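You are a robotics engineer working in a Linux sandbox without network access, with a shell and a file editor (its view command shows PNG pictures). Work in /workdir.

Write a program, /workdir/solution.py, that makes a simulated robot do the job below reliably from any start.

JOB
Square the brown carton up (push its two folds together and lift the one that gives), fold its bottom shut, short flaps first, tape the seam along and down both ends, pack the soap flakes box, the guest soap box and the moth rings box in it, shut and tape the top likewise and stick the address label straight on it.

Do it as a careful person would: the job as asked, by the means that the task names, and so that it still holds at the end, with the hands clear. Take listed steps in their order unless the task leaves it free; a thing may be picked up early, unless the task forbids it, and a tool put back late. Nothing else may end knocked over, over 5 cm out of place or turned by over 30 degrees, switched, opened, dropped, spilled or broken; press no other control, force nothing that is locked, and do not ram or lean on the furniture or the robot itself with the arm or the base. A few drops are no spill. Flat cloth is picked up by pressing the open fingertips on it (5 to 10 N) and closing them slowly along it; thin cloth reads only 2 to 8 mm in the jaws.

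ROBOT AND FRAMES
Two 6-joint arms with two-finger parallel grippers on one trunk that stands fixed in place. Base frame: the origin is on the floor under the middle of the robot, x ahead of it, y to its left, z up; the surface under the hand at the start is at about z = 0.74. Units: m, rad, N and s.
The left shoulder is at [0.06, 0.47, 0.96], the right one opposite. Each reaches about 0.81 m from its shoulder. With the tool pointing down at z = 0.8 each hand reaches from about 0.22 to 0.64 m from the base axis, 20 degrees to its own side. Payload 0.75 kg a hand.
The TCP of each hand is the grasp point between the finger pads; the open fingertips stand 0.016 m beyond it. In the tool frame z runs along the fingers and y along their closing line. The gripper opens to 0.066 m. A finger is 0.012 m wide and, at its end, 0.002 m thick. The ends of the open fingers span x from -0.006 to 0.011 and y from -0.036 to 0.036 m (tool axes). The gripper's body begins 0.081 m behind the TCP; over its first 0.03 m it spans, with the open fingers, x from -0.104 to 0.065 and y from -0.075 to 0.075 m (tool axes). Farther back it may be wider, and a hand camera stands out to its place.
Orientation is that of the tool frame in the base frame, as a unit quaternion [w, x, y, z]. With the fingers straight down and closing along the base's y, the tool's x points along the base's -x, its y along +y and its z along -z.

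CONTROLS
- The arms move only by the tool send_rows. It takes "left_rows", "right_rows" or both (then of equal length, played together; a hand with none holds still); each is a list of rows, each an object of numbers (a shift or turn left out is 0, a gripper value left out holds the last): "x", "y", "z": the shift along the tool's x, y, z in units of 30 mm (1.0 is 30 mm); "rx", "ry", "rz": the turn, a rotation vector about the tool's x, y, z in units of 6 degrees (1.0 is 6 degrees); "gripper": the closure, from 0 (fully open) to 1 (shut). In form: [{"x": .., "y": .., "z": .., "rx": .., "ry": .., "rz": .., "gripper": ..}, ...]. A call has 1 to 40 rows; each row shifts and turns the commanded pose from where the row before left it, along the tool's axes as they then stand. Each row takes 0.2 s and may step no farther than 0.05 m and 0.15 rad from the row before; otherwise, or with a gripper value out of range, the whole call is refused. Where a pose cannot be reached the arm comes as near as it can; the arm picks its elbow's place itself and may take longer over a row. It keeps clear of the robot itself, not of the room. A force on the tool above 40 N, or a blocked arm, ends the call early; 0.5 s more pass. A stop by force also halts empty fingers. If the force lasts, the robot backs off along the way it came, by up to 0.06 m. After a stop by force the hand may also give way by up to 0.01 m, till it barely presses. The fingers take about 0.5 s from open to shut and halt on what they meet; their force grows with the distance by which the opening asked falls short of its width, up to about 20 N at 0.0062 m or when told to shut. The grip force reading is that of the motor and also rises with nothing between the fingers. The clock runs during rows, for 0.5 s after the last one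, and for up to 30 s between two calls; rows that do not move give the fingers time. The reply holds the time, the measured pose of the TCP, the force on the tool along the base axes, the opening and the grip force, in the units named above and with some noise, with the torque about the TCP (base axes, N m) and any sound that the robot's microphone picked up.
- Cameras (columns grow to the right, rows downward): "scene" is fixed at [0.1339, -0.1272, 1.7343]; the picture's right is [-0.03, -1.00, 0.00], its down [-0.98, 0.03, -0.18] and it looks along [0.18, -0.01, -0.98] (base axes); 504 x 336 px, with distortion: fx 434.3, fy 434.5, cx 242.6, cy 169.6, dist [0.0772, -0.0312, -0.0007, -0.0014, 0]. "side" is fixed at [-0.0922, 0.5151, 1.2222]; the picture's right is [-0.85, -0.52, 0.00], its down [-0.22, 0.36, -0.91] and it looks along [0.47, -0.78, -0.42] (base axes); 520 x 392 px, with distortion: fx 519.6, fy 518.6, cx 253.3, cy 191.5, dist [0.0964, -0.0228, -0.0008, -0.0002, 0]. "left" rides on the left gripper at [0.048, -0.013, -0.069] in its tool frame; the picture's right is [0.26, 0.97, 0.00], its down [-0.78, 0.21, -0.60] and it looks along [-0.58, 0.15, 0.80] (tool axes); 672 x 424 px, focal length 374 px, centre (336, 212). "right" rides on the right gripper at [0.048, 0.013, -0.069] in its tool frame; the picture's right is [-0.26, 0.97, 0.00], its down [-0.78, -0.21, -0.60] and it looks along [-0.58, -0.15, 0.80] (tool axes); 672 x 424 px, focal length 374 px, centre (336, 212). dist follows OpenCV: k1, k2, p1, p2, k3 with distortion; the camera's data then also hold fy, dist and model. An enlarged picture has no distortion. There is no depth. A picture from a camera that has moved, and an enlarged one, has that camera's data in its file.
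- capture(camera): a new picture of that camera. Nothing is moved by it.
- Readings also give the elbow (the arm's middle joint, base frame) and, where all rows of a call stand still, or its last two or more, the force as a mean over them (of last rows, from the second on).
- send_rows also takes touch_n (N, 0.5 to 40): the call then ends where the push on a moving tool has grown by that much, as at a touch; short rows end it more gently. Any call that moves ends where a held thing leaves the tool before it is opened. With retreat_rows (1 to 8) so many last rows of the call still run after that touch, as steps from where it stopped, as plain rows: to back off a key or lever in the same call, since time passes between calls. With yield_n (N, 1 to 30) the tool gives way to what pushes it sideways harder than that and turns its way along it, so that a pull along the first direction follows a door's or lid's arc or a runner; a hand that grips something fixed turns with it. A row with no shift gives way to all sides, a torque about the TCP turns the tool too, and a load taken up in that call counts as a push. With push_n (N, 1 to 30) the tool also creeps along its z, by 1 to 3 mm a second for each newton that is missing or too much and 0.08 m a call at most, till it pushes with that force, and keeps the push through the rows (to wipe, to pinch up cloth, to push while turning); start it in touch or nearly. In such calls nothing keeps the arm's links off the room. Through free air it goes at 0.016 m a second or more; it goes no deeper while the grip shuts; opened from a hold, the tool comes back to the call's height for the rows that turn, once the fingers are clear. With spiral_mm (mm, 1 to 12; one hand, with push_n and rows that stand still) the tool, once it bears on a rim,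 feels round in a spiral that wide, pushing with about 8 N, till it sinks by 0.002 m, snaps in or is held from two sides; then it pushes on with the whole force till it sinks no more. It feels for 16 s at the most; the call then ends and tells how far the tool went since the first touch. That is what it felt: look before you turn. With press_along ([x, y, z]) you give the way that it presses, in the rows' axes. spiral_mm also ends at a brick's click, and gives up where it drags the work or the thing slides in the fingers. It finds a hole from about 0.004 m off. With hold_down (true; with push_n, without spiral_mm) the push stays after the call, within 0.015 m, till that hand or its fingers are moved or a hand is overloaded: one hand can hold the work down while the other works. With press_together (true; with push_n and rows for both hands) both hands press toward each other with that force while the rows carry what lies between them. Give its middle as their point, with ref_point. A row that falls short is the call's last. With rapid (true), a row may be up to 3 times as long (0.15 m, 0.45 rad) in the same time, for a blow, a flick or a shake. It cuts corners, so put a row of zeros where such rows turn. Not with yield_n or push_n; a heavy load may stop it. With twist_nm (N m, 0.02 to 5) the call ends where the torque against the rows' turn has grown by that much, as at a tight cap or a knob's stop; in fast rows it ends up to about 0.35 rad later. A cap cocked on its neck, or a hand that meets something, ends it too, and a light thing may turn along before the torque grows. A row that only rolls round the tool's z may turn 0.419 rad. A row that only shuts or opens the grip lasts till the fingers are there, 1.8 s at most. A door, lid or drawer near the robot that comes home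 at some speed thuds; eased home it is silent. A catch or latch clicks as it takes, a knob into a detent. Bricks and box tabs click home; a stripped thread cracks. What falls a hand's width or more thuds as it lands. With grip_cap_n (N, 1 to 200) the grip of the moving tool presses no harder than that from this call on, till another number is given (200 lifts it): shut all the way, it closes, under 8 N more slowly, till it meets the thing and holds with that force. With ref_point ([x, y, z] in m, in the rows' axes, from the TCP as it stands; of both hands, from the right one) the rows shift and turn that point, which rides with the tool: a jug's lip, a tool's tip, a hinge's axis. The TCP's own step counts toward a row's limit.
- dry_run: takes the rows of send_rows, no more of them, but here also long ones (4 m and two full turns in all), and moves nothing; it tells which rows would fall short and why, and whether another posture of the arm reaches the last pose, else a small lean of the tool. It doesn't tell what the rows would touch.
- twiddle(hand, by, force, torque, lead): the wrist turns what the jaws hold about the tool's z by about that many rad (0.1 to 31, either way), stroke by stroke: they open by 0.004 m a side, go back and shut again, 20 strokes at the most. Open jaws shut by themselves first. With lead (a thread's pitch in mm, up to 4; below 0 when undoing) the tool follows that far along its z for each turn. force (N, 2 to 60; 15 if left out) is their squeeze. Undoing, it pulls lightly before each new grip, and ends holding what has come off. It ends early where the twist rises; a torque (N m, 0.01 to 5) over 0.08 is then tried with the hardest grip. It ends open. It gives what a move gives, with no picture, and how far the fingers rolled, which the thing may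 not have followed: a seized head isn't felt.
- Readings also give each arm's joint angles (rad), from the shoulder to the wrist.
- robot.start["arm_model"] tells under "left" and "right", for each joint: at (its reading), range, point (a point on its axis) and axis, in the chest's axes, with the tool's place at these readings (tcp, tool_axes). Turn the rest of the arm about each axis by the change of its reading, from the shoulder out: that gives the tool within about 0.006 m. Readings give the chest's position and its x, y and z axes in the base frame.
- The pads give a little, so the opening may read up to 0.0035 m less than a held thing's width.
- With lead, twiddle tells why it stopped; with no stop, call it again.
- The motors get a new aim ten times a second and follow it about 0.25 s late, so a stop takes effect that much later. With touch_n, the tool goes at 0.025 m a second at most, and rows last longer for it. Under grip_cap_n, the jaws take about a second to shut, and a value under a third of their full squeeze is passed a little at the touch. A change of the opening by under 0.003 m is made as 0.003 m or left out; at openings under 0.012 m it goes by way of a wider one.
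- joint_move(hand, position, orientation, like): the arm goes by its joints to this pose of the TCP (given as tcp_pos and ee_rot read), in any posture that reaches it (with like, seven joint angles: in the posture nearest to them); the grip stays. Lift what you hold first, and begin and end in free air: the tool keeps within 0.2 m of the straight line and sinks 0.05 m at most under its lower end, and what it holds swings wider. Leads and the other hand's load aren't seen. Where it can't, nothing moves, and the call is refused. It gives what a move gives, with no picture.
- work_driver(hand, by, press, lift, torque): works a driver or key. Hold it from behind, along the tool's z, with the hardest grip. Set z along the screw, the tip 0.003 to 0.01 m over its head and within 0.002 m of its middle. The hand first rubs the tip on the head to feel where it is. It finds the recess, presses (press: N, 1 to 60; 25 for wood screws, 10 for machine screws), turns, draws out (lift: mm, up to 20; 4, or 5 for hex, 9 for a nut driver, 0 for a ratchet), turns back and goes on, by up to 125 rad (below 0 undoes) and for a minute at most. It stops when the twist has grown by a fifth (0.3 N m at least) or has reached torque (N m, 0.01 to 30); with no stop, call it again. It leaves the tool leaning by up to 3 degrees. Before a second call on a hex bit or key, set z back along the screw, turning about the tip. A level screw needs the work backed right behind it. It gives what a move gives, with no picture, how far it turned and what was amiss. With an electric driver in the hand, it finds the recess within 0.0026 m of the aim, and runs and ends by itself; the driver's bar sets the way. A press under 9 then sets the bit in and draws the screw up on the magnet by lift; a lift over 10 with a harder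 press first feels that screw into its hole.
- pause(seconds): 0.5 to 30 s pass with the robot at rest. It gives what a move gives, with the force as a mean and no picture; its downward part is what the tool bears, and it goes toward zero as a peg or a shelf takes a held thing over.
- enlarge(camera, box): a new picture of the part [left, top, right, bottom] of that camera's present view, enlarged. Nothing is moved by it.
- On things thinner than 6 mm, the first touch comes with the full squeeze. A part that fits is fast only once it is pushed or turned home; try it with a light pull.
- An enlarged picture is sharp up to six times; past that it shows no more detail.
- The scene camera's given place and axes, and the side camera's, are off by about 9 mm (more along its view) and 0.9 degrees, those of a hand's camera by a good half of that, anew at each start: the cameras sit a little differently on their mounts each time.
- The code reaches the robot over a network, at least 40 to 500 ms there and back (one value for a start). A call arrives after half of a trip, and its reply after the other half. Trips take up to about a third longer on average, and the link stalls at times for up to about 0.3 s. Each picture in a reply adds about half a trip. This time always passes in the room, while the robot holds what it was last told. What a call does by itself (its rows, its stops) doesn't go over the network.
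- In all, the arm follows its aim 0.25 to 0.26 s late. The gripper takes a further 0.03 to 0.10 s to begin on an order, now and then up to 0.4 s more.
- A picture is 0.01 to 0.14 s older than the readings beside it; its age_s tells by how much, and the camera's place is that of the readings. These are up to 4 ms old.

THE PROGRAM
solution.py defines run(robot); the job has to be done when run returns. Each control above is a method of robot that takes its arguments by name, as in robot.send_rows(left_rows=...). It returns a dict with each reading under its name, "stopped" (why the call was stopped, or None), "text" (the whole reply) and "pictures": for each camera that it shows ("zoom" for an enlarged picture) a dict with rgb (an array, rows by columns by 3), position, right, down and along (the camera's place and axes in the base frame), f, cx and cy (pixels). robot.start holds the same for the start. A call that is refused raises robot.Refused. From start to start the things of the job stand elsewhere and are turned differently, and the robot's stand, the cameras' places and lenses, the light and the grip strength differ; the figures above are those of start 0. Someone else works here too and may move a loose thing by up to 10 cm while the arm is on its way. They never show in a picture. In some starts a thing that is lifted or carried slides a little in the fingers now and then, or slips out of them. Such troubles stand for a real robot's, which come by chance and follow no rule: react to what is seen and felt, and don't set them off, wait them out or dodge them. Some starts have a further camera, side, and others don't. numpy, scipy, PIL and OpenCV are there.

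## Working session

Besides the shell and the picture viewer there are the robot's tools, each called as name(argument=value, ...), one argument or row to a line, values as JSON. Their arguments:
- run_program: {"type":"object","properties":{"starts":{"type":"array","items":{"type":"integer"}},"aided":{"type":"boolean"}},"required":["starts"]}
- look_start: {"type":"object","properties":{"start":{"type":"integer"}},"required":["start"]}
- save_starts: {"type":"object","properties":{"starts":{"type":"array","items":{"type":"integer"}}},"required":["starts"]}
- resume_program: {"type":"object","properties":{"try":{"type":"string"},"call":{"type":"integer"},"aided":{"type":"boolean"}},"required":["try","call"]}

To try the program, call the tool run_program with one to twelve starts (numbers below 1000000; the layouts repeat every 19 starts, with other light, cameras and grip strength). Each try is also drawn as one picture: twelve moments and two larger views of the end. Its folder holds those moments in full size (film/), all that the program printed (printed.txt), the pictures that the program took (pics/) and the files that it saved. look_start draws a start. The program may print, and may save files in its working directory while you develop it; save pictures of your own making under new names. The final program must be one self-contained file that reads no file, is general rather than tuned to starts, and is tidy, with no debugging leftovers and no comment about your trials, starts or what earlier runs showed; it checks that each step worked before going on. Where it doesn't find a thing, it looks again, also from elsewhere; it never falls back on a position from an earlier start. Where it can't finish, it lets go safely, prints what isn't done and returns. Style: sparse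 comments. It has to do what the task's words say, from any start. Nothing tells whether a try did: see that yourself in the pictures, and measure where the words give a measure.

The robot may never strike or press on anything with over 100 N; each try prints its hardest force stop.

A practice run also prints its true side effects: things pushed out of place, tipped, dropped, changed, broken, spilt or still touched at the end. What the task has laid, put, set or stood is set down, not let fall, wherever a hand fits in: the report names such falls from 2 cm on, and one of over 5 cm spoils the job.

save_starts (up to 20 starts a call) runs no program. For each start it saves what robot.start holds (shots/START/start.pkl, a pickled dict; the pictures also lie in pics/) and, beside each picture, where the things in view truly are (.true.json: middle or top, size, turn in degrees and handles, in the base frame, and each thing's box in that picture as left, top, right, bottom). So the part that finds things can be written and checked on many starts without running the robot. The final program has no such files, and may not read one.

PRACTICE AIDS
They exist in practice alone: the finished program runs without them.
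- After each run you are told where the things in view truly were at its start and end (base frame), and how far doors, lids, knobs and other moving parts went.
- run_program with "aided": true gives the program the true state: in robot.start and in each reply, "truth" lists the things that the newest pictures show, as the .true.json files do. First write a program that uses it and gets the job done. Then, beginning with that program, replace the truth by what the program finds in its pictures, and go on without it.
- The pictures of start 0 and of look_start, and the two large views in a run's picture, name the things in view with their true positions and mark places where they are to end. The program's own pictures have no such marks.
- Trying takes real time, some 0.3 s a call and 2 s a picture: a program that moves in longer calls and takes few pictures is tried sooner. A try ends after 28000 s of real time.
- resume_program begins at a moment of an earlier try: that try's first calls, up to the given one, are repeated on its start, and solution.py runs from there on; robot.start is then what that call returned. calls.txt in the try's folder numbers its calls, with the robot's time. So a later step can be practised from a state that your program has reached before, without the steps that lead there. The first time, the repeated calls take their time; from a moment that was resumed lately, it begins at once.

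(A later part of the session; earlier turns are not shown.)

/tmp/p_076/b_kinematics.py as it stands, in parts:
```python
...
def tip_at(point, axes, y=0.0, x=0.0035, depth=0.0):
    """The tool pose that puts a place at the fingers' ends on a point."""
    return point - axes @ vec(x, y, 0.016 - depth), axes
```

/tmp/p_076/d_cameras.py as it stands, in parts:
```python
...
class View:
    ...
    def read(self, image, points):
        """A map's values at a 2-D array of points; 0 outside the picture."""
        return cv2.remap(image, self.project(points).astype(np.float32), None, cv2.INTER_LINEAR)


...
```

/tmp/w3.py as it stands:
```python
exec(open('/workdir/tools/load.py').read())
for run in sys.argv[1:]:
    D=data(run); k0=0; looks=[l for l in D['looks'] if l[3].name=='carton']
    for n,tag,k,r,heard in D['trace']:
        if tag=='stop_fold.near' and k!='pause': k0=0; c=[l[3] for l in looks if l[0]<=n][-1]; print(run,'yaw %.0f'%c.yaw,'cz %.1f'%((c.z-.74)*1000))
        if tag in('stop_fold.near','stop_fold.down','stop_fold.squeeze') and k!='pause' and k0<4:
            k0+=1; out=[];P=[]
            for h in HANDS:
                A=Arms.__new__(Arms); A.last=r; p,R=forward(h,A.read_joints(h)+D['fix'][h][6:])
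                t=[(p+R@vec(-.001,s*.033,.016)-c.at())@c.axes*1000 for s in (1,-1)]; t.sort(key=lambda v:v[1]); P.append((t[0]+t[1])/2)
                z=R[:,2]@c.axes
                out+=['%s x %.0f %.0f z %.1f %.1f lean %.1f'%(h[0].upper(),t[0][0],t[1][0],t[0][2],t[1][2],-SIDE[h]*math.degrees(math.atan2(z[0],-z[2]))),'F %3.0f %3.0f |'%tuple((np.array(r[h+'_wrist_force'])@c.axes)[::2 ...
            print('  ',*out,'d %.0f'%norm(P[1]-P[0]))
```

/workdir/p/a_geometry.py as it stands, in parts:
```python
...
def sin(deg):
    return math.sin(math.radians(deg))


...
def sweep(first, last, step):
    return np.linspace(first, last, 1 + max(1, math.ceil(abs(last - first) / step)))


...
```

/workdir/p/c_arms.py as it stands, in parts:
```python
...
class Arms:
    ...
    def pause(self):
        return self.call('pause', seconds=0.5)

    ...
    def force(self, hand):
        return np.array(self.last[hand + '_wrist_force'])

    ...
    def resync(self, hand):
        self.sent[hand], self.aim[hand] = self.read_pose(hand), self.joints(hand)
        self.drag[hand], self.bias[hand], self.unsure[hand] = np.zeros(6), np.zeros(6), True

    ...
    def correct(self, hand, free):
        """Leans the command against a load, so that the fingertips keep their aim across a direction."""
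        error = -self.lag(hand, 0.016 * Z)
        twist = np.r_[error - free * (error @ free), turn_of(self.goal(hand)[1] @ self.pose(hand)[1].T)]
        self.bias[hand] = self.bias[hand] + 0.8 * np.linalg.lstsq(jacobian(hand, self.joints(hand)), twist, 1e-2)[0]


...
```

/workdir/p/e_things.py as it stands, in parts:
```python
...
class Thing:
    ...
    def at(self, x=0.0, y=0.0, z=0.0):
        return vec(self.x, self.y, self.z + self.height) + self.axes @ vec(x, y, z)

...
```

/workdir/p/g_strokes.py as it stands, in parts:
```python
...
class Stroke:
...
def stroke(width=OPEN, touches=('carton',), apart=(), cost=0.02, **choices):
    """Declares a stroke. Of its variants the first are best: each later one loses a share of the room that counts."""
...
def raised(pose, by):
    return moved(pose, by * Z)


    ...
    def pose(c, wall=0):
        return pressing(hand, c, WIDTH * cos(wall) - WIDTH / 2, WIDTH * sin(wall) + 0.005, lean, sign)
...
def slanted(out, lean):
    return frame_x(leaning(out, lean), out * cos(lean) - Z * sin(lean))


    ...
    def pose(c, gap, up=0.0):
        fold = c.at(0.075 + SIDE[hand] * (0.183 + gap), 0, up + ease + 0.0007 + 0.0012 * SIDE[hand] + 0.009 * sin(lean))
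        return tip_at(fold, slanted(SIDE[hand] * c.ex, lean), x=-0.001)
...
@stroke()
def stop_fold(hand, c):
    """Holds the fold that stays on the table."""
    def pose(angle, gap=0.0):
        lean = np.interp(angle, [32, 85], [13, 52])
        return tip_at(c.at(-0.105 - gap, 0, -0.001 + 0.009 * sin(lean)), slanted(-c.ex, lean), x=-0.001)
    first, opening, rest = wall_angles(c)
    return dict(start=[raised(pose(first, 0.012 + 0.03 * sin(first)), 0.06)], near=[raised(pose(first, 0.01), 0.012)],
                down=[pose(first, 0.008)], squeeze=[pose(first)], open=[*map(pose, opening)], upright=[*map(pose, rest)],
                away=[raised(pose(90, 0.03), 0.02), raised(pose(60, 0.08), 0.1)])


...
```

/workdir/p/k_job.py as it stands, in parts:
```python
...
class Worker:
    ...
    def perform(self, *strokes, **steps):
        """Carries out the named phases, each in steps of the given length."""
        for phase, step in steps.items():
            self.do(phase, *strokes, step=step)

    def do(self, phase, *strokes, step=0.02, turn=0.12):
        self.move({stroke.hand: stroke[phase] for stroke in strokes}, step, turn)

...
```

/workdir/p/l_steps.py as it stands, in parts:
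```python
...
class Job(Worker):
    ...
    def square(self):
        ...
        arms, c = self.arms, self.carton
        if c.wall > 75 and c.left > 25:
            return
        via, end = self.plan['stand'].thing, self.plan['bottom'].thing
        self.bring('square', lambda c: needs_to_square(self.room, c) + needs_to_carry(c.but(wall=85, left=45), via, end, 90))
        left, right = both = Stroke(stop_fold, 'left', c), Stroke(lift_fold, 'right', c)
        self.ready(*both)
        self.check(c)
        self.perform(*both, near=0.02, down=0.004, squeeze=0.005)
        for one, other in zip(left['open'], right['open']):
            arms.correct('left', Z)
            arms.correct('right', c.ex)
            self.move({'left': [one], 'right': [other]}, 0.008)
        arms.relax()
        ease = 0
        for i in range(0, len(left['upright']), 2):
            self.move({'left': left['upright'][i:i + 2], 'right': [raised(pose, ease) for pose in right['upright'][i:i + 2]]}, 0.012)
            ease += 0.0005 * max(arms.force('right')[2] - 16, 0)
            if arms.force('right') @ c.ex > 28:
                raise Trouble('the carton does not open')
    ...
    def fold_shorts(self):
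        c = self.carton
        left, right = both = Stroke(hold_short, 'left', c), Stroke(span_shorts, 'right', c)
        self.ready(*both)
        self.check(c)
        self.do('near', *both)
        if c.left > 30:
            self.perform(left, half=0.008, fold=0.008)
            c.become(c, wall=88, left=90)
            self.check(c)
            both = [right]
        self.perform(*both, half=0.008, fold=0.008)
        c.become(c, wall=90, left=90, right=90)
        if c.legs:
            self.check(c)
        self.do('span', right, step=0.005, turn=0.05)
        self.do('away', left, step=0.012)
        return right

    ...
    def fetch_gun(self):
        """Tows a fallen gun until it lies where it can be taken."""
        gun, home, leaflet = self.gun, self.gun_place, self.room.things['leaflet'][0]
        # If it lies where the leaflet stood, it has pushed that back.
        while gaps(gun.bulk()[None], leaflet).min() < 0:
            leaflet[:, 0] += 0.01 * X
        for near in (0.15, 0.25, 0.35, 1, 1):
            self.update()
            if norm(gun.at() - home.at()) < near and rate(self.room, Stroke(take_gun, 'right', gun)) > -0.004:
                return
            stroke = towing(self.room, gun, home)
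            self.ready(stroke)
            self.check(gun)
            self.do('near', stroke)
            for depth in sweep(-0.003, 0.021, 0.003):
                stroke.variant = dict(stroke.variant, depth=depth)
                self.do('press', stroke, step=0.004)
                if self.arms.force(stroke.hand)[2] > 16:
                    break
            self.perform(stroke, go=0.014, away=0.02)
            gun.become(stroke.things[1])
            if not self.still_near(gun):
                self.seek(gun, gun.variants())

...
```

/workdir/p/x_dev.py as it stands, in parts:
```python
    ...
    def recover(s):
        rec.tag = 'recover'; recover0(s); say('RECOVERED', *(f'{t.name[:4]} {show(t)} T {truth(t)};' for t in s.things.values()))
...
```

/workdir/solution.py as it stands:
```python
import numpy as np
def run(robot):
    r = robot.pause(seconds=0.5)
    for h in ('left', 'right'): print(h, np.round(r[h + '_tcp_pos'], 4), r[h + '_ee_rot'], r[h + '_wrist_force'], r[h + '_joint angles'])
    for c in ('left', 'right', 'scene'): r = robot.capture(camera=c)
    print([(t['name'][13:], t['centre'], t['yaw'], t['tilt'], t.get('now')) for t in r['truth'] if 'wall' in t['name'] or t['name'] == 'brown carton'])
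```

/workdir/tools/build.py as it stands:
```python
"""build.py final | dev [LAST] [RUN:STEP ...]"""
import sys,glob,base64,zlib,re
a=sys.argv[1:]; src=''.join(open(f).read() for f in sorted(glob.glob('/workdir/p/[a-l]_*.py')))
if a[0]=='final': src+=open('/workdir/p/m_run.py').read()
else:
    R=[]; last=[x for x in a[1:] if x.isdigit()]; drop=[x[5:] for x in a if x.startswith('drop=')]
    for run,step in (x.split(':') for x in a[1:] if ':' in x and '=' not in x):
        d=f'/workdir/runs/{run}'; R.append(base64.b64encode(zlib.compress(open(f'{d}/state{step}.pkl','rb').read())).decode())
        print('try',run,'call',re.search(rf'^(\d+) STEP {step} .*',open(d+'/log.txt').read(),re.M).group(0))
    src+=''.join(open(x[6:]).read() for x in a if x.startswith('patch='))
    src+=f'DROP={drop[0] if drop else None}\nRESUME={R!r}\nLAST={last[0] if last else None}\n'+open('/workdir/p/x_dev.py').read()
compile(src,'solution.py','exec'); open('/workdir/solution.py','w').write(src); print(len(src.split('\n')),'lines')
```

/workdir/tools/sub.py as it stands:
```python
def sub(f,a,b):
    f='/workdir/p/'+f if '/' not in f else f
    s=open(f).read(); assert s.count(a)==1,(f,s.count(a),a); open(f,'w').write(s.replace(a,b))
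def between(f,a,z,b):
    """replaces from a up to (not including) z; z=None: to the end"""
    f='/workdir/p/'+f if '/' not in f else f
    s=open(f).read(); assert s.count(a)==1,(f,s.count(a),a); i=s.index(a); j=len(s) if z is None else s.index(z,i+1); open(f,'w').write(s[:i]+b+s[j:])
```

```bash
cd /workdir && cat > /tmp/e1.py <<'E'
exec(open('/workdir/tools/sub.py').read())
sub('g_strokes.py','''def stop_fold(hand, c):
    """Holds the fold that stays on the table."""''','''def stop_fold(hand, c, depth=0.0):
    """Stands on the table, as a stop for the fold that stays down."""''')
sub('g_strokes.py','''    return dict(start=[raised(pose(first, 0.012 + 0.03 * sin(first)), 0.06)], near=[raised(pose(first, 0.01), 0.012)],
                down=[pose(first, 0.008)], squeeze=[pose(first)], open=[*map(pose, opening)], upright=[*map(pose, rest)],
''','''    return dict(start=[raised(pose(first, 0.014 + 0.03 * sin(first)), 0.06)], near=[raised(pose(first, 0.013), 0.012)],
                down=[raised(pose(first, 0.013), -depth)], squeeze=[raised(pose(first), -depth)],
                open=[raised(pose(angle), -depth) for angle in opening], upright=[*map(pose, rest)],
''')
sub('l_steps.py','''        self.perform(*both, near=0.02, down=0.004, squeeze=0.005)
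''','''        self.perform(*both, near=0.02, down=0.004)
        self.bear('down', left, sweep(0.002, 0.008, 0.002), 8)
        c.x, c.y, _ = c.at(-0.006, 0, 0)
        self.do('squeeze', *both, step=0.005)
''')
sub('l_steps.py','''            for depth in sweep(-0.003, 0.021, 0.003):
                stroke.variant = dict(stroke.variant, depth=depth)
                self.do('press', stroke, step=0.004)
                if self.arms.force(stroke.hand)[2] > 16:
                    break
''','''            self.bear('press', stroke, sweep(-0.003, 0.021, 0.003), 16)
''')
sub('k_job.py','''    def do(self, phase''','''    def bear(self, phase, stroke, depths, force):
        """Goes deeper and deeper in a phase until the hand bears on what is below it."""
        for depth in depths:
            if self.arms.force(stroke.hand)[2] > force:
                return
            stroke.variant = dict(stroke.variant, depth=depth)
            self.do(phase, stroke, step=0.004)

    def do(self, phase''')
E
python /tmp/e1.py && sed -n '/^def sweep/,/^$/p' p/a_geometry.py && sed -n '/^def tow/,/^$/p' p/g_strokes.py && sed -n '/^class Thing/,/^class /p' p/e_things.py | head -48
```

```text
def sweep(first, last, step):
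    return np.linspace(first, last, 1 + max(1, math.ceil(abs(last - first) / step)))

def tow(hand, carton, target, lean, sign):
    """The shut fingers press the lying carton flat at its middle and take it along."""
    def pose(c, wall=0):
        return pressing(hand, c, WIDTH * cos(wall) - WIDTH / 2, WIDTH * sin(wall) + 0.005, lean, sign)
    walls = sweep(carton.wall, 0, 8)
    return dict(start=[raised(pose(carton, walls[0]), 0.06)], near=[raised(pose(carton, walls[0]), 0.012)],
                press=[pose(carton, wall) for wall in walls], go=[*map(pose, sliding(carton, target))],
                away=[pose(target, wall) for wall in walls[::-1]] + [raised(pose(target, walls[0]), 0.06)])

def tow_gun(hand, gun, target, lean, sign, depth=0.006):
    """The open fingertips press on the roll and take the gun along."""
    out = unit((SHOULDER[hand] - gun.roll_top()) * [1, 1, 0])
    axes = frame(leaning(out, lean), sign * cross(Z, out))
    way = [tip_at(step.roll_top() + (0.0045 * sin(lean) - depth) * Z, rot(Z, step.yaw - gun.yaw) @ axes)
           for step in (gun.towards(target, share) for share in sweep(0, 1, 0.125))]
    return dict(start=[raised(way[0], 0.11)], near=[raised(way[0], 0.02)], press=way[:1], go=way, away=[raised(way[-1], 0.11)])

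class Thing:
    """A model that can be fitted to pictures: a shape(), a colour for each of its solids, a place and a turn.

    z is the level of what it stands on, height that of its origin above it; doubts are the values that a look may change.
    """
    x = y = yaw = height = 0.0
    z, doubts = TABLE, PLACE

    def __init__(self, **values):
        vars(self).update(values)

    def but(self, **values):
        return type(self)(**{**vars(self), **values})

    def become(self, other, **values):
        vars(self).update(vars(other), **values)

    @property
    def axes(self):
        return np.array([self.ex, self.ey, Z]).T

    @property
    def ex(self):
        return vec(cos(self.yaw), sin(self.yaw), 0)

    @property
    def ey(self):
        return vec(-sin(self.yaw), cos(self.yaw), 0)

    def at(self, x=0.0, y=0.0, z=0.0):
        return vec(self.x, self.y, self.z + self.height) + self.axes @ vec(x, y, z)

    def solids(self):
        return placed(self.shape(), self.at(), self.axes)

    def bulk(self):
        return self.solids()

    def screen(self):
        """Parts that are not fitted but hide others."""
        return NOTHING

    def middle(self):
        return self.solids()[:, 0].mean(0)

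    def distance(self, other):
        return norm(corners(self.solids()) - corners(other.solids())).mean()
```

```bash
cd /workdir && cat > /tmp/e2.py <<'E'
exec(open('/workdir/tools/sub.py').read())
sub('l_steps.py','''        self.perform(*both, near=0.02, down=0.004)
        self.bear('down', left, sweep(0.002, 0.008, 0.002), 8)
''','''        self.do('near', *both)
        free = arms.force('left')[2]
        self.do('down', *both, step=0.004)
        self.bear('down', left, sweep(0.002, 0.008, 0.002), free + 5)
''')
E
python /tmp/e2.py && python tools/build.py dev 3 && OMP_NUM_THREADS=1 timeout 500 python tools/smoke.py 3 2>&1 | tail -3 | cut -c1-200; python tools/build.py dev 0 101_start98:2 107_start126:2 107_start124:2
```

```text
2778 lines
finished | call 127 real 45 MB 90
calls 128
try 101_start98 call 186 STEP 2 square the carton up clock 316 real 415 MB 385
try 107_start126 call 148 STEP 2 square the carton up clock 253 real 285 MB 400
try 107_start124 call 184 STEP 2 square the carton up clock 298 real 344 MB 395
2778 lines
```

resume_program(
  try="101_start98",
  call=186,
  aided=true,
)

```text
start 98: the program ran to its end; ended at 390 s after 55 calls; force stops 0; side effects: none; picture: runs/109_start98/film.png
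truly, at the start (base frame, m): soap flakes box middle [0.317, 0.153, 0.77], turned -96.0 degrees; brown carton inside top [0.272, -0.063, 0.818], turned -81.0 degrees; guest soap box middle [0.281, 0.281, 0.76], turned 80.0 degrees; moth rings box middle [0.222, 0.181, 0.771], turned -79.0 degrees; address label middle [0.473, 0.24, 0.815], turned -116.0 degrees; brown carton left wall middle [0.309, -0.027, 0.748], turned to 2.0 degrees (shut 90.0, open 0.0); brown carton left top flap middle [0.39, -0.014, 0.748], turned to 0.0 degrees (shut 90.0, open 0.0); brown carton back wall middle [0.336, -0.205, 0.751], turned to 178.0 degrees (shut 90.0, open 0.0); brown carton front top flap middle [0.399, -0.044, 0.742], turned to 0.0 degrees (shut 90.0, open 0.0); brown carton back top flap middle [0.422, -0.192, 0.751], turned to 0.0 degrees (shut 90.0, open 0.0); brown carton left bottom flap middle [0.227, -0.04, 0.748], turned to 0.0 degrees (shut 90.0, open 0.0); brown carton front bottom flap middle [0.228, -0.07, 0.742], turned to 0.0 degrees (shut 90.0, open 0.0); brown carton back bottom flap middle [0.251, -0.218, 0.751], turned to 0.0 degrees (shut 90.0, open 0.0); brown carton right wall middle [0.341, -0.235, 0.744], turned to 2.0 degrees (shut 90.0, open 0.0); brown carton right top flap middle [0.422, -0.222, 0.744], turned to -0.0 degrees (shut 90.0, open 0.0); brown carton right bottom flap middle [0.259, -0.247, 0.744], turned to -0.0 degrees (shut 90.0, open 0.0)
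truly, at the end (base frame, m): soap flakes box middle [0.28, 0.419, 0.77], turned -45.0 degrees; brown carton inside top [0.294, -0.028, 0.82], turned -85.0 degrees; guest soap box middle [0.427, 0.368, 0.76], turned 179.0 degrees; moth rings box middle [0.379, 0.468, 0.771], turned -89.0 degrees; address label middle [0.473, 0.24, 0.815], turned -116.0 degrees; brown carton left bottom flap middle [0.258, 0.043, 0.818], turned to 44.0 degrees (shut 90.0, open 0.0); brown carton left wall middle [0.327, 0.075, 0.82], turned to 84.6 degrees (shut 90.0, open 0.0); brown carton back wall middle [0.338, -0.038, 0.896], turned to 95.4 degrees (shut 90.0, open 0.0); brown carton right wall middle [0.346, -0.138, 0.819], turned to 84.6 degrees (shut 90.0, open 0.0); brown carton back bottom flap middle [0.252, -0.046, 0.897], turned to -0.3 degrees (shut 90.0, open 0.0); brown carton back top flap middle [0.424, -0.03, 0.895], turned to 0.0 degrees (shut 90.0, open 0.0); brown carton right bottom flap middle [0.264, -0.145, 0.82], turned to -0.0 degrees (shut 90.0, open 0.0); brown carton right top flap middle [0.428, -0.13, 0.818], turned to 0.2 degrees (shut 90.0, open 0.0); brown carton front bottom flap middle [0.249, -0.032, 0.742], turned to -1.8 degrees (shut 90.0, open 0.0); brown carton left top flap middle [0.409, 0.083, 0.819], turned to 0.0 degrees (shut 90.0, open 0.0); brown carton front top flap middle [0.421, -0.017, 0.742], turned to 0.3 degrees (shut 90.0, open 0.0)
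truly, parts that move: brown carton left wall turns from 90 (shut) to 0 (open) degrees: 2 at the start, 2 to 93.1 on the way, 84.6 at the end; brown carton left top flap turns from 90 (shut) to 0 (open) degrees: 0 at the start, 0 to 0 on the way, 0 at the end; brown carton back wall turns from 90 (shut) to 0 (open) degrees: 178 at the start, 86.9 to 178 on the way, 95.4 at the end; brown carton front top flap turns from 90 (shut) to 0 (open) degrees: 0 at the start, 0 to 0.3 on the way, 0.3 at the end; brown carton back top flap turns from 90 (shut) to 0 (open) degrees: 0 at the start, 0 to 0 on the way, 0 at the end; brown carton left bottom flap turns from 90 (shut) to 0 (open) degrees: 0 at the start, 0 to 90.3 on the way, 44 at the end; brown carton front bottom flap turns from 90 (shut) to 0 (open) degrees: 0 at the start, -1.8 to 0.1 on the way, -1.8 at the end; brown carton back bottom flap turns from 90 (shut) to 0 (open) degrees: 0 at the start, -0.4 to 0 on the way, -0.3 at the end
finished | call 241 real 121 MB 114
```

resume_program(
  try="107_start126",
  call=148,
  aided=true,
)

```text
start 126: the program ran to its end; ended at 350 s after 58 calls; force stops 0; side effects: none; picture: runs/110_start126/film.png
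truly, at the start (base frame, m): soap flakes box middle [0.41, 0.114, 0.77], turned -94.0 degrees; brown carton inside top [0.435, -0.185, 0.818], turned -82.0 degrees; guest soap box middle [0.448, 0.23, 0.76], turned -92.0 degrees; moth rings box middle [0.322, 0.153, 0.771], turned -96.0 degrees; address label middle [0.553, 0.154, 0.815], turned -76.0 degrees; brown carton back wall middle [0.498, -0.328, 0.751], turned to 178.0 degrees (shut 90.0, open 0.0); brown carton back bottom flap middle [0.413, -0.34, 0.751], turned to 0.0 degrees (shut 90.0, open 0.0); brown carton right wall middle [0.502, -0.358, 0.744], turned to 2.0 degrees (shut 90.0, open 0.0); brown carton right bottom flap middle [0.421, -0.369, 0.744], turned to -0.0 degrees (shut 90.0, open 0.0); brown carton front bottom flap middle [0.391, -0.192, 0.742], turned to 0.0 degrees (shut 90.0, open 0.0); brown carton back top flap middle [0.584, -0.316, 0.751], turned to 0.0 degrees (shut 90.0, open 0.0); brown carton left wall middle [0.472, -0.15, 0.748], turned to 2.0 degrees (shut 90.0, open 0.0); brown carton left bottom flap middle [0.391, -0.161, 0.748], turned to 0.0 degrees (shut 90.0, open 0.0); brown carton front top flap middle [0.562, -0.167, 0.742], turned to 0.0 degrees (shut 90.0, open 0.0); brown carton left top flap middle [0.554, -0.138, 0.748], turned to 0.0 degrees (shut 90.0, open 0.0); red tape gun middle [0.519, -0.514, 0.769], turned -10.0 degrees
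truly, at the end (base frame, m): soap flakes box middle [0.458, 0.345, 0.77], turned 0.0 degrees; brown carton inside top [0.349, -0.1, 0.82], turned -90.0 degrees; guest soap box middle [0.555, 0.318, 0.76], turned 0.0 degrees; moth rings box middle [0.364, 0.439, 0.771], turned -179.0 degrees; address label middle [0.553, 0.154, 0.815], turned -76.0 degrees; brown carton left bottom flap middle [0.32, -0.026, 0.818], turned to 43.7 degrees (shut 90.0, open 0.0); brown carton left wall middle [0.391, 0.0, 0.82], turned to 84.3 degrees (shut 90.0, open 0.0); brown carton back wall middle [0.392, -0.114, 0.896], turned to 95.7 degrees (shut 90.0, open 0.0); brown carton right wall middle [0.391, -0.214, 0.819], turned to 84.3 degrees (shut 90.0, open 0.0); brown carton back bottom flap middle [0.306, -0.114, 0.897], turned to 0.0 degrees (shut 90.0, open 0.0); brown carton back top flap middle [0.478, -0.115, 0.895], turned to 0.0 degrees (shut 90.0, open 0.0); brown carton right bottom flap middle [0.309, -0.214, 0.82], turned to -0.0 degrees (shut 90.0, open 0.0); brown carton right top flap middle [0.474, -0.214, 0.818], turned to -0.0 degrees (shut 90.0, open 0.0); brown carton front bottom flap middle [0.304, -0.1, 0.743], turned to -2.1 degrees (shut 90.0, open 0.0); brown carton left top flap middle [0.474, 0.0, 0.819], turned to 0.0 degrees (shut 90.0, open 0.0); brown carton front top flap middle [0.477, -0.1, 0.742], turned to 0.1 degrees (shut 90.0, open 0.0)
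truly, parts that move: brown carton back wall turns from 90 (shut) to 0 (open) degrees: 178 at the start, 88.8 to 178 on the way, 95.7 at the end; brown carton back bottom flap turns from 90 (shut) to 0 (open) degrees: 0 at the start, 0 to 0 on the way, 0 at the end; brown carton right wall turns from 90 (shut) to 0 (open) degrees: 2 at the start, 2 to 91.2 on the way, 84.3 at the end; brown carton right bottom flap turns from 90 (shut) to 0 (open) degrees: -0 at the start, -0 to -0 on the way, -0 at the end; brown carton front bottom flap turns from 90 (shut) to 0 (open) degrees: 0 at the start, -2.1 to 0.1 on the way, -2.1 at the end; brown carton back top flap turns from 90 (shut) to 0 (open) degrees: 0 at the start, 0 to 0 on the way, 0 at the end; brown carton left wall turns from 90 (shut) to 0 (open) degrees: 2 at the start, 2 to 91.2 on the way, 84.3 at the end; brown carton left bottom flap turns from 90 (shut) to 0 (open) degrees: 0 at the start, 0 to 89.1 on the way, 43.7 at the end
finished | call 206 real 142 MB 115
```

```bash
cd /workdir && sed -i 's/k0<4/k0<9/' /tmp/w3.py && OMP_NUM_THREADS=1 python /tmp/w3.py 109_start98 110_start126 2>&1 | cut -c1-130; grep -h "stop_fold.squeeze" runs/109_start98/log.txt runs/110_start126/log.txt | awk '{printf "%s%s%s %s%s%s|", $4,$5,$6,$8,$9,$10}'
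```

```text
109_start98 yaw -84 cz -1.8
   L x -118 -117 z 13.1 13.1 lean 12.8 F  -2   3 | R x 266 266 z 18.5 19.1 lean 29.9 F  -0   3 | d 384
   L x -117 -116 z 4.4 4.4 lean 13.0 F  -8  13 | R x 266 266 z 8.1 8.6 lean 29.8 F   1   3 | d 383
   L x -114 -114 z 4.5 4.6 lean 12.7 F -17  12 | R x 248 249 z 6.3 7.9 lean 29.2 F  17  10 | d 363
   L x -114 -114 z 4.5 4.8 lean 12.7 F -21  16 | R x 247 247 z 19.5 19.6 lean 29.4 F  15  -5 | d 361
   L x -114 -113 z 4.4 4.7 lean 12.7 F -19  20 | R x 241 241 z 50.7 50.1 lean 30.3 F  10  -5 | d 358
   L x -114 -113 z 4.4 4.7 lean 12.7 F -27  19 | R x 230 230 z 76.8 76.5 lean 28.8 F  11  -2 | d 351
   L x -114 -114 z 5.8 5.8 lean 18.9 F  -7   9 | R x 217 218 z 94.9 95.5 lean 22.3 F  10  -0 | d 344
   L x -115 -115 z 6.8 6.7 lean 25.7 F -10  10 | R x 201 201 z 112.7 113.5 lean 16.5 F  11   2 | d 333
   L x -115 -115 z 7.7 7.8 lean 32.6 F -16  13 | R x 184 185 z 126.4 127.6 lean 10.7 F  12   9 | d 323
110_start126 yaw -89 cz 1.4
   L x -118 -118 z 18.0 18.4 lean 13.2 F  -7   3 | R x 268 267 z 21.7 22.4 lean 30.0 F  -0   3 | d 385
   L x -117 -117 z 6.3 6.6 lean 13.3 F  -6   3 | R x 267 266 z 8.6 8.8 lean 29.9 F  -1   3 | d 383
   L x -117 -117 z 4.3 4.6 lean 13.3 F  -6   3 | R x 267 266 z 8.6 8.8 lean 29.9 F  -0   4 | d 383
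   L x -117 -117 z 1.9 2.2 lean 13.1 F  -8   2 | R x 267 266 z 8.3 8.5 lean 29.9 F  -0   4 | d 383
   L x -117 -117 z 0.8 1.1 lean 13.3 F  -7   3 | R x 267 266 z 8.3 8.5 lean 29.9 F  -0   2 | d 383
   L x -115 -115 z 0.9 1.5 lean 13.8 F  -4   8 | R x 267 266 z 8.2 8.4 lean 29.9 F  -0   3 | d 382
   L x -116 -116 z 0.9 1.5 lean 13.0 F -18   8 | R x 247 247 z 5.6 6.8 lean 29.1 F  12   2 | d 363
   L x -117 -117 z 0.8 1.3 lean 12.4 F -20   9 | R x 246 245 z 21.2 21.0 lean 29.6 F  11  -5 | d 363
   L x -116 -116 z 0.7 1.2 lean 12.4 F -14  14 | R x 240 239 z 49.5 49.2 lean 29.9 F   9  -4 | d 359
L[-4,17,12] R[-1,-17,10]|L[-6,21,16] R[6,-14,-5]|L[-1,19,20] R[3,-10,-5]|L[-3,27,19] R[1,-11,-2]|L[1,7,9] R[0,-10,0]|L[1,10,10] R[-1,-11,2]|L[-2,16,13] R[-5,-13,9]|L[-6,22,24] R[-7,-15,18]|L[0,9,11] R[-4,-12,17]|L[1,6,10] R[-2,-8,17]|L[1,6,10] R[-2,-7,17]|L[-7,18,8] R[4,-12,2]|L[-6,20,9] R[4,-11,-5]|L[4,14,14] R[1,-9,-4]|L[6,16,13] R[-2,-10,-2]|L[10,-6,0] R[-1,-8,-3]|L[5,0,-4] R[-1,-7,-1]|L[7,0,1] R[-4,-9,4]|L[5,3,0] R[-6,-11,11]|L[0,8,5] R[-7,-12,15]|L[2,4,2] R[-6,-9,17]|L[1,4,4] R[-5,-8,17]|
```

```bash
cd /workdir && cat > /tmp/e3.py <<'E'
exec(open('/workdir/tools/sub.py').read())
sub('g_strokes.py','''        lean = np.interp(angle, [32, 85], [13, 52])
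        return tip_at(c.at(-0.105 - gap, 0, -0.001 + 0.009 * sin(lean)), slanted(-c.ex, lean), x=-0.001)
''','''        lean, below = np.interp(angle, [32, 85], [13, 52]), depth if angle <= 32 else min(depth, 0)
        return tip_at(c.at(-0.105 - gap, 0, 0.009 * sin(lean) - 0.001 - below), slanted(-c.ex, lean), x=-0.001)
''')
sub('g_strokes.py','''                down=[raised(pose(first, 0.013), -depth)], squeeze=[raised(pose(first), -depth)],
                open=[raised(pose(angle), -depth) for angle in opening], upright=[*map(pose, rest)],
''','''                down=[pose(first, 0.013)], squeeze=[pose(first)], open=[*map(pose, opening)], upright=[*map(pose, rest)],
''')
sub('l_steps.py','''        free = arms.force('left')[2]
        self.do('down', *both, step=0.004)
        self.bear('down', left, sweep(0.002, 0.008, 0.002), free + 5)
''','''        self.bear('down', left, sweep(-0.003, 0.009, 0.003), 5)
        self.do('down', right, step=0.004)
''')
sub('l_steps.py','''            arms.correct('left', Z)
''','')
sub('l_steps.py',"sweep(-0.003, 0.021, 0.003), 16)","sweep(-0.003, 0.021, 0.003), 13)")
between('k_job.py','    def bear(','    def do(self, phase','''    def bear(self, phase, stroke, depths, push):
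        """Goes deeper and deeper in a phase until the hand bears on what is below it."""
        free = self.arms.force(stroke.hand)[2]
        for depth in depths:
            stroke.variant = dict(stroke.variant, depth=depth)
            self.do(phase, stroke, step=0.004)
            if self.arms.force(stroke.hand)[2] > free + push:
                return

''')
E
cat tools/sub.py; python /tmp/e3.py && grep -n "def bear" -A14 p/k_job.py && python tools/build.py dev 3 && OMP_NUM_THREADS=1 timeout 500 python tools/smoke.py 3 2>&1 | tail -3 | cut -c1-200; python tools/build.py dev 0 101_start98:2 107_start126:2 107_start124:2; grep -n "correct(" p/*.py
```

```text
def sub(f,a,b):
    f='/workdir/p/'+f if '/' not in f else f
    s=open(f).read(); assert s.count(a)==1,(f,s.count(a),a); open(f,'w').write(s.replace(a,b))
def between(f,a,z,b):
    """replaces from a up to (not including) z; z=None: to the end"""
    f='/workdir/p/'+f if '/' not in f else f
    s=open(f).read(); assert s.count(a)==1,(f,s.count(a),a); i=s.index(a); j=len(s) if z is None else s.index(z,i+1); open(f,'w').write(s[:i]+b+s[j:])
184:    def bear(self, phase, stroke, depths, push):
185-        """Goes deeper and deeper in a phase until the hand bears on what is below it."""
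186-        free = self.arms.force(stroke.hand)[2]
187-        for depth in depths:
188-            stroke.variant = dict(stroke.variant, depth=depth)
189-            self.do(phase, stroke, step=0.004)
190-            if self.arms.force(stroke.hand)[2] > free + push:
191-                return
192-
193-    def do(self, phase, *strokes, step=0.02, turn=0.12):
194-        self.move({stroke.hand: stroke[phase] for stroke in strokes}, step, turn)
195-
196-    def move(self, tracks, step=0.02, turn=0.12):
197-        if not self.arms.move(tracks, step, turn):
198-            raise Trouble('a hand was stopped')
2776 lines
finished | call 128 real 47 MB 90
calls 129
try 101_start98 call 186 STEP 2 square the carton up clock 316 real 415 MB 385
try 107_start126 call 148 STEP 2 square the carton up clock 253 real 285 MB 400
try 107_start124 call 184 STEP 2 square the carton up clock 298 real 344 MB 395
2776 lines
p/c_arms.py:155:    def correct(self, hand, free):
p/l_steps.py:192:            arms.correct('right', c.ex)
```

resume_program(
  try="101_start98",
  call=186,
  aided=true,
)

```text
start 98: the program ran to its end; ended at 393 s after 57 calls; force stops 0; side effects: none; picture: runs/111_start98/film.png
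truly, at the start (base frame, m): soap flakes box middle [0.317, 0.153, 0.77], turned -96.0 degrees; brown carton inside top [0.272, -0.063, 0.818], turned -81.0 degrees; guest soap box middle [0.281, 0.281, 0.76], turned 80.0 degrees; moth rings box middle [0.222, 0.181, 0.771], turned -79.0 degrees; address label middle [0.473, 0.24, 0.815], turned -116.0 degrees; brown carton left wall middle [0.309, -0.027, 0.748], turned to 2.0 degrees (shut 90.0, open 0.0); brown carton left top flap middle [0.39, -0.014, 0.748], turned to 0.0 degrees (shut 90.0, open 0.0); brown carton back wall middle [0.336, -0.205, 0.751], turned to 178.0 degrees (shut 90.0, open 0.0); brown carton front top flap middle [0.399, -0.044, 0.742], turned to 0.0 degrees (shut 90.0, open 0.0); brown carton back top flap middle [0.422, -0.192, 0.751], turned to 0.0 degrees (shut 90.0, open 0.0); brown carton left bottom flap middle [0.227, -0.04, 0.748], turned to 0.0 degrees (shut 90.0, open 0.0); brown carton front bottom flap middle [0.228, -0.07, 0.742], turned to 0.0 degrees (shut 90.0, open 0.0); brown carton back bottom flap middle [0.251, -0.218, 0.751], turned to 0.0 degrees (shut 90.0, open 0.0); brown carton right wall middle [0.341, -0.235, 0.744], turned to 2.0 degrees (shut 90.0, open 0.0); brown carton right top flap middle [0.422, -0.222, 0.744], turned to -0.0 degrees (shut 90.0, open 0.0); brown carton right bottom flap middle [0.259, -0.247, 0.744], turned to -0.0 degrees (shut 90.0, open 0.0)
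truly, at the end (base frame, m): soap flakes box middle [0.28, 0.419, 0.77], turned -45.0 degrees; brown carton inside top [0.291, -0.026, 0.82], turned -85.0 degrees; guest soap box middle [0.427, 0.368, 0.76], turned 179.0 degrees; moth rings box middle [0.379, 0.468, 0.771], turned -89.0 degrees; address label middle [0.473, 0.24, 0.815], turned -116.0 degrees; brown carton left bottom flap middle [0.257, 0.045, 0.818], turned to 46.8 degrees (shut 90.0, open 0.0); brown carton left wall middle [0.325, 0.078, 0.819], turned to 85.3 degrees (shut 90.0, open 0.0); brown carton back wall middle [0.335, -0.034, 0.896], turned to 94.7 degrees (shut 90.0, open 0.0); brown carton right wall middle [0.342, -0.135, 0.819], turned to 85.3 degrees (shut 90.0, open 0.0); brown carton back top flap middle [0.421, -0.027, 0.895], turned to 0.0 degrees (shut 90.0, open 0.0); brown carton back bottom flap middle [0.249, -0.041, 0.897], turned to -0.5 degrees (shut 90.0, open 0.0); brown carton right top flap middle [0.425, -0.128, 0.818], turned to 0.2 degrees (shut 90.0, open 0.0); brown carton right bottom flap middle [0.26, -0.141, 0.819], turned to 0.1 degrees (shut 90.0, open 0.0); brown carton front bottom flap middle [0.246, -0.029, 0.742], turned to -1.3 degrees (shut 90.0, open 0.0); brown carton left top flap middle [0.407, 0.085, 0.819], turned to 0.0 degrees (shut 90.0, open 0.0); brown carton front top flap middle [0.419, -0.015, 0.742], turned to 0.3 degrees (shut 90.0, open 0.0)
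truly, parts that move: brown carton left wall turns from 90 (shut) to 0 (open) degrees: 2 at the start, 2 to 93.5 on the way, 85.3 at the end; brown carton left top flap turns from 90 (shut) to 0 (open) degrees: 0 at the start, 0 to 0 on the way, 0 at the end; brown carton back wall turns from 90 (shut) to 0 (open) degrees: 178 at the start, 86.5 to 178 on the way, 94.7 at the end; brown carton front top flap turns from 90 (shut) to 0 (open) degrees: 0 at the start, 0 to 0.3 on the way, 0.3 at the end; brown carton back top flap turns from 90 (shut) to 0 (open) degrees: 0 at the start, 0 to 0 on the way, 0 at the end; brown carton left bottom flap turns from 90 (shut) to 0 (open) degrees: 0 at the start, 0 to 93.9 on the way, 46.8 at the end; brown carton front bottom flap turns from 90 (shut) to 0 (open) degrees: 0 at the start, -1.3 to 0.1 on the way, -1.3 at the end; brown carton back bottom flap turns from 90 (shut) to 0 (open) degrees: 0 at the start, -0.5 to 0 on the way, -0.5 at the end
finished | call 243 real 108 MB 116
```

```bash
cd /workdir && OMP_NUM_THREADS=1 python /tmp/w3.py 111_start98 2>&1 | cut -c1-130; grep -h "stop_fold.squeeze" runs/111_start98/log.txt | awk '{printf "%s%s%s %s%s%s|", $4,$5,$6,$8,$9,$10}'; echo; cat runs/100_start85/printed.txt | cut -c1-150; awk '$2>1080 && $2<1330' runs/100_start85/calls.txt | awk '{printf "%s:%.0f%s ", $1,$2,substr($4,1,1)}'
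```

```text
111_start98 yaw -84 cz -1.8
   L x -118 -117 z 13.1 12.8 lean 12.9 F  -3   4 | R x 267 267 z 18.9 18.8 lean 29.8 F   0   3 | d 384
   L x -118 -118 z 4.4 4.1 lean 12.7 F  -8   7 | R x 267 267 z 18.8 18.7 lean 29.8 F   1   4 | d 385
   L x -117 -116 z 4.5 4.4 lean 12.9 F  -8  15 | R x 267 266 z 19.0 19.1 lean 29.7 F   1   3 | d 384
   L x -115 -115 z 4.4 4.6 lean 12.7 F -19  12 | R x 247 248 z 6.6 8.1 lean 29.3 F  15   8 | d 362
   L x -115 -114 z 4.5 4.8 lean 12.6 F -16  12 | R x 246 247 z 18.6 18.7 lean 29.6 F  12  -5 | d 362
   L x -115 -114 z 4.5 4.8 lean 12.7 F -17  12 | R x 240 241 z 51.7 51.2 lean 29.9 F  11  -4 | d 358
   L x -115 -114 z 4.5 4.8 lean 12.7 F -17  13 | R x 229 229 z 77.5 77.1 lean 28.8 F  10  -2 | d 351
   L x -115 -114 z 5.4 5.8 lean 18.6 F  -6   8 | R x 217 216 z 95.3 95.9 lean 22.6 F  10  -0 | d 343
   L x -116 -115 z 6.7 6.9 lean 25.7 F -12  10 | R x 200 200 z 113.0 113.6 lean 16.6 F   9   1 | d 333
L[-6,18,12] R[-3,-15,8]|L[-5,16,12] R[8,-11,-5]|L[-6,16,12] R[3,-11,-4]|L[-5,17,13] R[2,-9,-2]|L[2,6,8] R[-2,-11,0]|L[1,12,10] R[0,-10,1]|L[0,16,8] R[-4,-15,12]|L[-6,22,20] R[-6,-16,15]|L[-6,21,22] R[-5,-12,19]|L[0,7,9] R[-3,-8,17]|L[1,4,8] R[-2,-7,16]|
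Try 1 of 6: the right hand was stopped on its way.
Try 2 of 6: tape is missing on the right and left.
Try 3 of 6: tape is missing on the right and left.
Try 4 of 6: tape is missing on the right and left.
Try 5 of 6: tape is missing on the right and left.
Try 6 of 6: a hand was stopped.
Could not tape the bottom: every try failed.
Not done: tape the bottom; turn the carton over; spread the top flaps; pack the soap flakes box; pack the guest soap box; pack the moth rings box; fol
509:1083s 510:1086s 511:1090s 512:1091p 513:1092e 514:1092c 515:1093c 516:1096s 517:1098p 518:1099p 519:1100e 520:1100c 521:1105s 522:1110s 523:1112s 524:1116s 525:1118s 526:1121s 527:1123p 528:1123e 529:1124c 530:1130s 531:1134s 532:1136p 533:1136e 534:1137c 535:1138c 536:1144s 537:1148s 538:1149p 539:1150e 540:1151p 541:1152e 542:1154p 543:1154e 544:1154c 545:1156p 546:1157e 547:1157c 548:1159p 549:1159e 550:1160c 551:1162p 552:1162e 553:1164s 554:1165s 555:1167p 556:1167e 557:1173s 558:1178s 559:1179p 560:1180e 561:1180c 562:1181c 563:1192s 564:1193p 565:1194e 566:1194c 567:1195c 568:1197s 569:1202s 570:1206s 571:1208s 572:1210p 573:1210e 574:1211c 575:1211c 576:1218s 577:1219p 578:1220e 579:1220c 580:1223s 581:1225p 582:1225e 583:1226c 584:1229s 585:1230s 586:1236s 587:1242s 588:1248s 589:1251s 590:1252p 591:1254p 592:1254e 593:1255c 594:1258s 595:1263s 596:1265p 597:1265e 598:1266c 599:1268s 600:1271s 601:1273p 602:1273e 603:1274c 604:1277s 605:1280s 606:1283s 607:1289s 608:1294s 609:1296s 610:1298s 611:1299s 612:1301s 613:1302s 614:1304s 615:1305s 616:1307s 617:1308s 618:1310s 619:1312s 620:1317s 621:1320s 622:1322p 623:1322e 624:1323c 625:1326s 626:1328p 627:1329p 628:1330e 
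```

```bash
cd /workdir && cat > /tmp/pa.py <<'E'
def attempt(self, step, *arguments):
    self.arms.pause()
    for hand in HANDS:
        self.arms.resync(hand); self.arms.width[hand] = OPEN
    self.tries = 1
    self.recover()
    step(*arguments)
Job.attempt = attempt
E
python tools/build.py dev 0 patch=/tmp/pa.py 101_start85:5; sed -n '/^def tape_right/,/^def spread_short/p' p/g_strokes.py | head -90
```

```text
try 101_start85 call 344 STEP 5 tape the bottom clock 686 real 662 MB 394
2784 lines
def tape_right(hand, c, held, press=0.012):
    """From the middle of the seam to the right end and down that wall."""
    pose = functools.partial(rolling, c, held)
    return dict(start=[pose(0.1, 0.1, 45, 90, 0, 0)], near=[pose(-0.02, 0.045, 45, 90, 0, 0), pose(-0.02, 0.015, 45, 90, 0, 0)],
                press=[pose(-0.02, 0.0015, 45, 90, press)],
                top=[pose(x, 0.0015, np.interp(x, [0.03, 0.108], [45, 60]), 90, press) for x in sweep(-0.02, 0.108, 0.01)],
                edge=[pose(0.122, 0.004, 65, 135, 0, 4), pose(0.118, -0.02, 80, 180, 0, -4.3)],
                land=[pose(0.108, -0.02, 80, 180, push, -4.3) for push in WALL_PRESSES],
                wall=[pose(0.108, -0.052, 80, 180, push, -4.3) for push in WALL_PRESSES[::-1]],
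                away=[pose(0.16, -0.02, 60, 180, 0, 0), pose(0.2, 0.05, 35, 180, 0, 0)])


@stroke(0.02, touches=('carton', 'tape gun'), cost=0.17, lean=(6, 9, 11, 13, 16))
def tape_left(hand, c, held, lean):
    """Up the left wall and along the seam, onto the first strip. The more the gun leans, the sooner its frame meets the edge."""
    pose = functools.partial(rolling, c, held)
    # Pressing on the wall bends the arm toward the robot, so the roller is aimed beyond the seam.
    wall = functools.partial(pose, skew=-5, aside=0.015)
    top = [pose(x, 0.0015, np.interp(x, [-0.098, 0], [21, 30]), 90, 0.012, aside=0.002 - 0.04 * x) for x in sweep(-0.098, 0, 0.01)]
    return dict(start=[pose(0.06, 0.06, 33, 90, 0, 0)],
                near=[pose(-0.135, 0.035, 26, 0, 0, 0), wall(-0.118, -0.04, lean + 1, 0, 0, 0)],
                press=[wall(-0.108, -0.04, lean, 0, 0.018)],
                wall=[wall(-0.108, z, np.interp(z, [-0.04, 0], [lean, lean + 5]), 0, 0.018, aside=0.017 + 0.05 * z)
                      for z in sweep(-0.04, 0, 0.005)],
                edge=[pose(x, z, 21 + (lean - 16) * rest, 90, 0.0125, skew=-5 * rest, aside=0.005 + 0.011 * rest)
                      for x, z, rest in ((-0.104, 0.01, 0.7), (-0.104, 0.018, 0.3), (-0.098, 0.018, 0))],
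                land=top[:1], top=top,
                away=[pose(0.1, 0.08, 40, 90, 0, 0)])


LABEL_SIDE = -0.03


@stroke(0.026, touches=('carton', 'label feeder'), apart=('start', 'near', 'around', 'peel'),
        sign=(1, -1), turn=(-25, -45, -5), dip=(12, 22))
def take_label(hand, label, c, sign, turn, dip):
    """Pinches the end that juts out of the feeder, and lays the label's other end down first."""
    def pose(point, way, pitch, back=0.0):
        ahead = rot(Z, turn) @ way
        return tip_at(point - back * (ahead - 0.2 * Z), rot(cross(Z, way), pitch) @ frame(ahead, sign * Z))
    end, spot, way = label.at(0, -0.042), c.at(-0.042, LABEL_SIDE, 0.002), c.ex
    high = max(spot[2] + 0.07 - end[2], 0.06)
    return dict(start=[raised(pose(end, label.ey, dip, 0.06), 0.06)], near=[pose(end, label.ey, dip, 0.04)],
                around=[pose(end, label.ey, dip)], peel=[raised(pose(end, label.ey, dip, 0.02), 0.03)],
                go=[raised(pose(end, label.ey, dip, 0.03), high), raised(pose(spot, way, 28), 0.07)],
                lay=[raised(pose(spot, way, 28), 0.012)],
                out=[moved(pose(spot, way, 28), 0.012 * Z - 0.035 * way)],
                away=[moved(pose(spot, way, 28), 0.08 * Z - 0.08 * way)])


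@stroke(0.04, sign=(1, -1), lean=(25, 10))
def press_label(hand, c, label, sign, lean):
    axes = frame(leaning(c.ex, lean), sign * c.ey)
    phases = dict(start=[tip_at(label.at(0, 0.07, 0.08), axes)])
    for i, along in enumerate((0.04, 0.015, -0.015, -0.04)):
        above = tip_at(label.at(0, along, 0.016), axes)
        phases.update({f'above {i}': [above], f'press {i}': [raised(above, -0.023)], f'lift {i}': [above]})
    return dict(phases, away=phases['start'])
```

resume_program(
  try="100_start85",
  call=537,
  aided=true,
)

```text
start 85: the program ran to its end; ended at 1549 s after 199 calls; force stops 0; side effects: none; picture: runs/112_start85/film.png
truly, at the start (base frame, m): brown carton middle [0.349, -0.131, 0.742], turned -93.0 degrees; soap flakes box middle [0.337, 0.082, 0.77], turned -97.0 degrees; brown carton inside top [0.307, -0.128, 0.818], turned -93.0 degrees; guest soap box middle [0.336, 0.19, 0.76], turned -134.0 degrees; moth rings box middle [0.225, 0.115, 0.771], turned -115.0 degrees; address label middle [0.486, 0.107, 0.815], turned -75.0 degrees; brown carton left wall middle [0.351, -0.101, 0.748], turned to 2.0 degrees (shut 90.0, open 0.0); brown carton left bottom flap middle [0.268, -0.096, 0.748], turned to 0.0 degrees (shut 90.0, open 0.0); label feeder middle [0.511, 0.114, 0.777], turned -75.0 degrees; brown carton front bottom flap middle [0.263, -0.126, 0.742], turned to 0.0 degrees (shut 90.0, open 0.0); brown carton left top flap middle [0.433, -0.106, 0.748], turned to 0.0 degrees (shut 90.0, open 0.0); brown carton back wall middle [0.34, -0.28, 0.751], turned to 178.0 degrees (shut 90.0, open 0.0); brown carton front top flap middle [0.435, -0.136, 0.742], turned to 0.0 degrees (shut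 90.0, open 0.0); brown carton back bottom flap middle [0.254, -0.275, 0.751], turned to 0.0 degrees (shut 90.0, open 0.0); brown carton back top flap middle [0.426, -0.286, 0.751], turned to 0.0 degrees (shut 90.0, open 0.0); carton leaflet middle [0.592, -0.22, 0.873], turned -85.0 degrees
truly, at the end (base frame, m): brown carton middle [0.253, -0.164, 0.864], turned -93.0 degrees; soap flakes box middle [0.44, 0.302, 0.77], turned -134.0 degrees; brown carton inside top [0.33, -0.168, 0.906], turned -93.0 degrees; guest soap box middle [0.338, 0.422, 0.76], turned -90.0 degrees; moth rings box middle [0.239, 0.373, 0.771], turned -89.0 degrees; address label middle [0.486, 0.107, 0.815], turned -75.0 degrees; brown carton right bottom flap middle [0.327, -0.239, 0.908], turned to 89.8 degrees (shut 90.0, open 0.0); brown carton left bottom flap middle [0.333, -0.102, 0.908], turned to 89.8 degrees (shut 90.0, open 0.0); brown carton left wall middle [0.336, -0.064, 0.864], turned to 88.1 degrees (shut 90.0, open 0.0); brown carton right wall middle [0.324, -0.277, 0.864], turned to 88.1 degrees (shut 90.0, open 0.0); brown carton back bottom flap middle [0.368, -0.175, 0.912], turned to 89.9 degrees (shut 90.0, open 0.0); brown carton front bottom flap middle [0.291, -0.166, 0.912], turned to 90.1 degrees (shut 90.0, open 0.0); brown carton back wall middle [0.406, -0.177, 0.864], turned to 91.9 degrees (shut 90.0, open 0.0); brown carton left top flap middle [0.336, -0.064, 0.782], turned to -0.0 degrees (shut 90.0, open 0.0); brown carton right top flap middle [0.324, -0.276, 0.782], turned to 1.4 degrees (shut 90.0, open 0.0); label feeder middle [0.511, 0.114, 0.777], turned -75.0 degrees
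truly, parts that move: brown carton left wall turns from 90 (shut) to 0 (open) degrees: 2 at the start, 2 to 92.1 on the way, 88.1 at the end; brown carton left bottom flap turns from 90 (shut) to 0 (open) degrees: 0 at the start, 0 to 94.6 on the way, 89.8 at the end; brown carton front bottom flap turns from 90 (shut) to 0 (open) degrees: 0 at the start, -5.7 to 90.4 on the way, 90.1 at the end; brown carton left top flap turns from 90 (shut) to 0 (open) degrees: 0 at the start, 0 to 0 on the way, -0 at the end; brown carton back wall turns from 90 (shut) to 0 (open) degrees: 178 at the start, 87.9 to 178 on the way, 91.9 at the end; brown carton front top flap turns from 90 (shut) to 0 (open) degrees: 0 at the start, -1.6 to 2.5 on the way, 0.1 at the end; brown carton back bottom flap turns from 90 (shut) to 0 (open) degrees: 0 at the start, -5.3 to 90 on the way, 89.9 at the end; brown carton back top flap turns from 90 (shut) to 0 (open) degrees: 0 at the start, -3.1 to 2.8 on the way, 0.1 at the end
finished | call 543 real 423 MB 129
```

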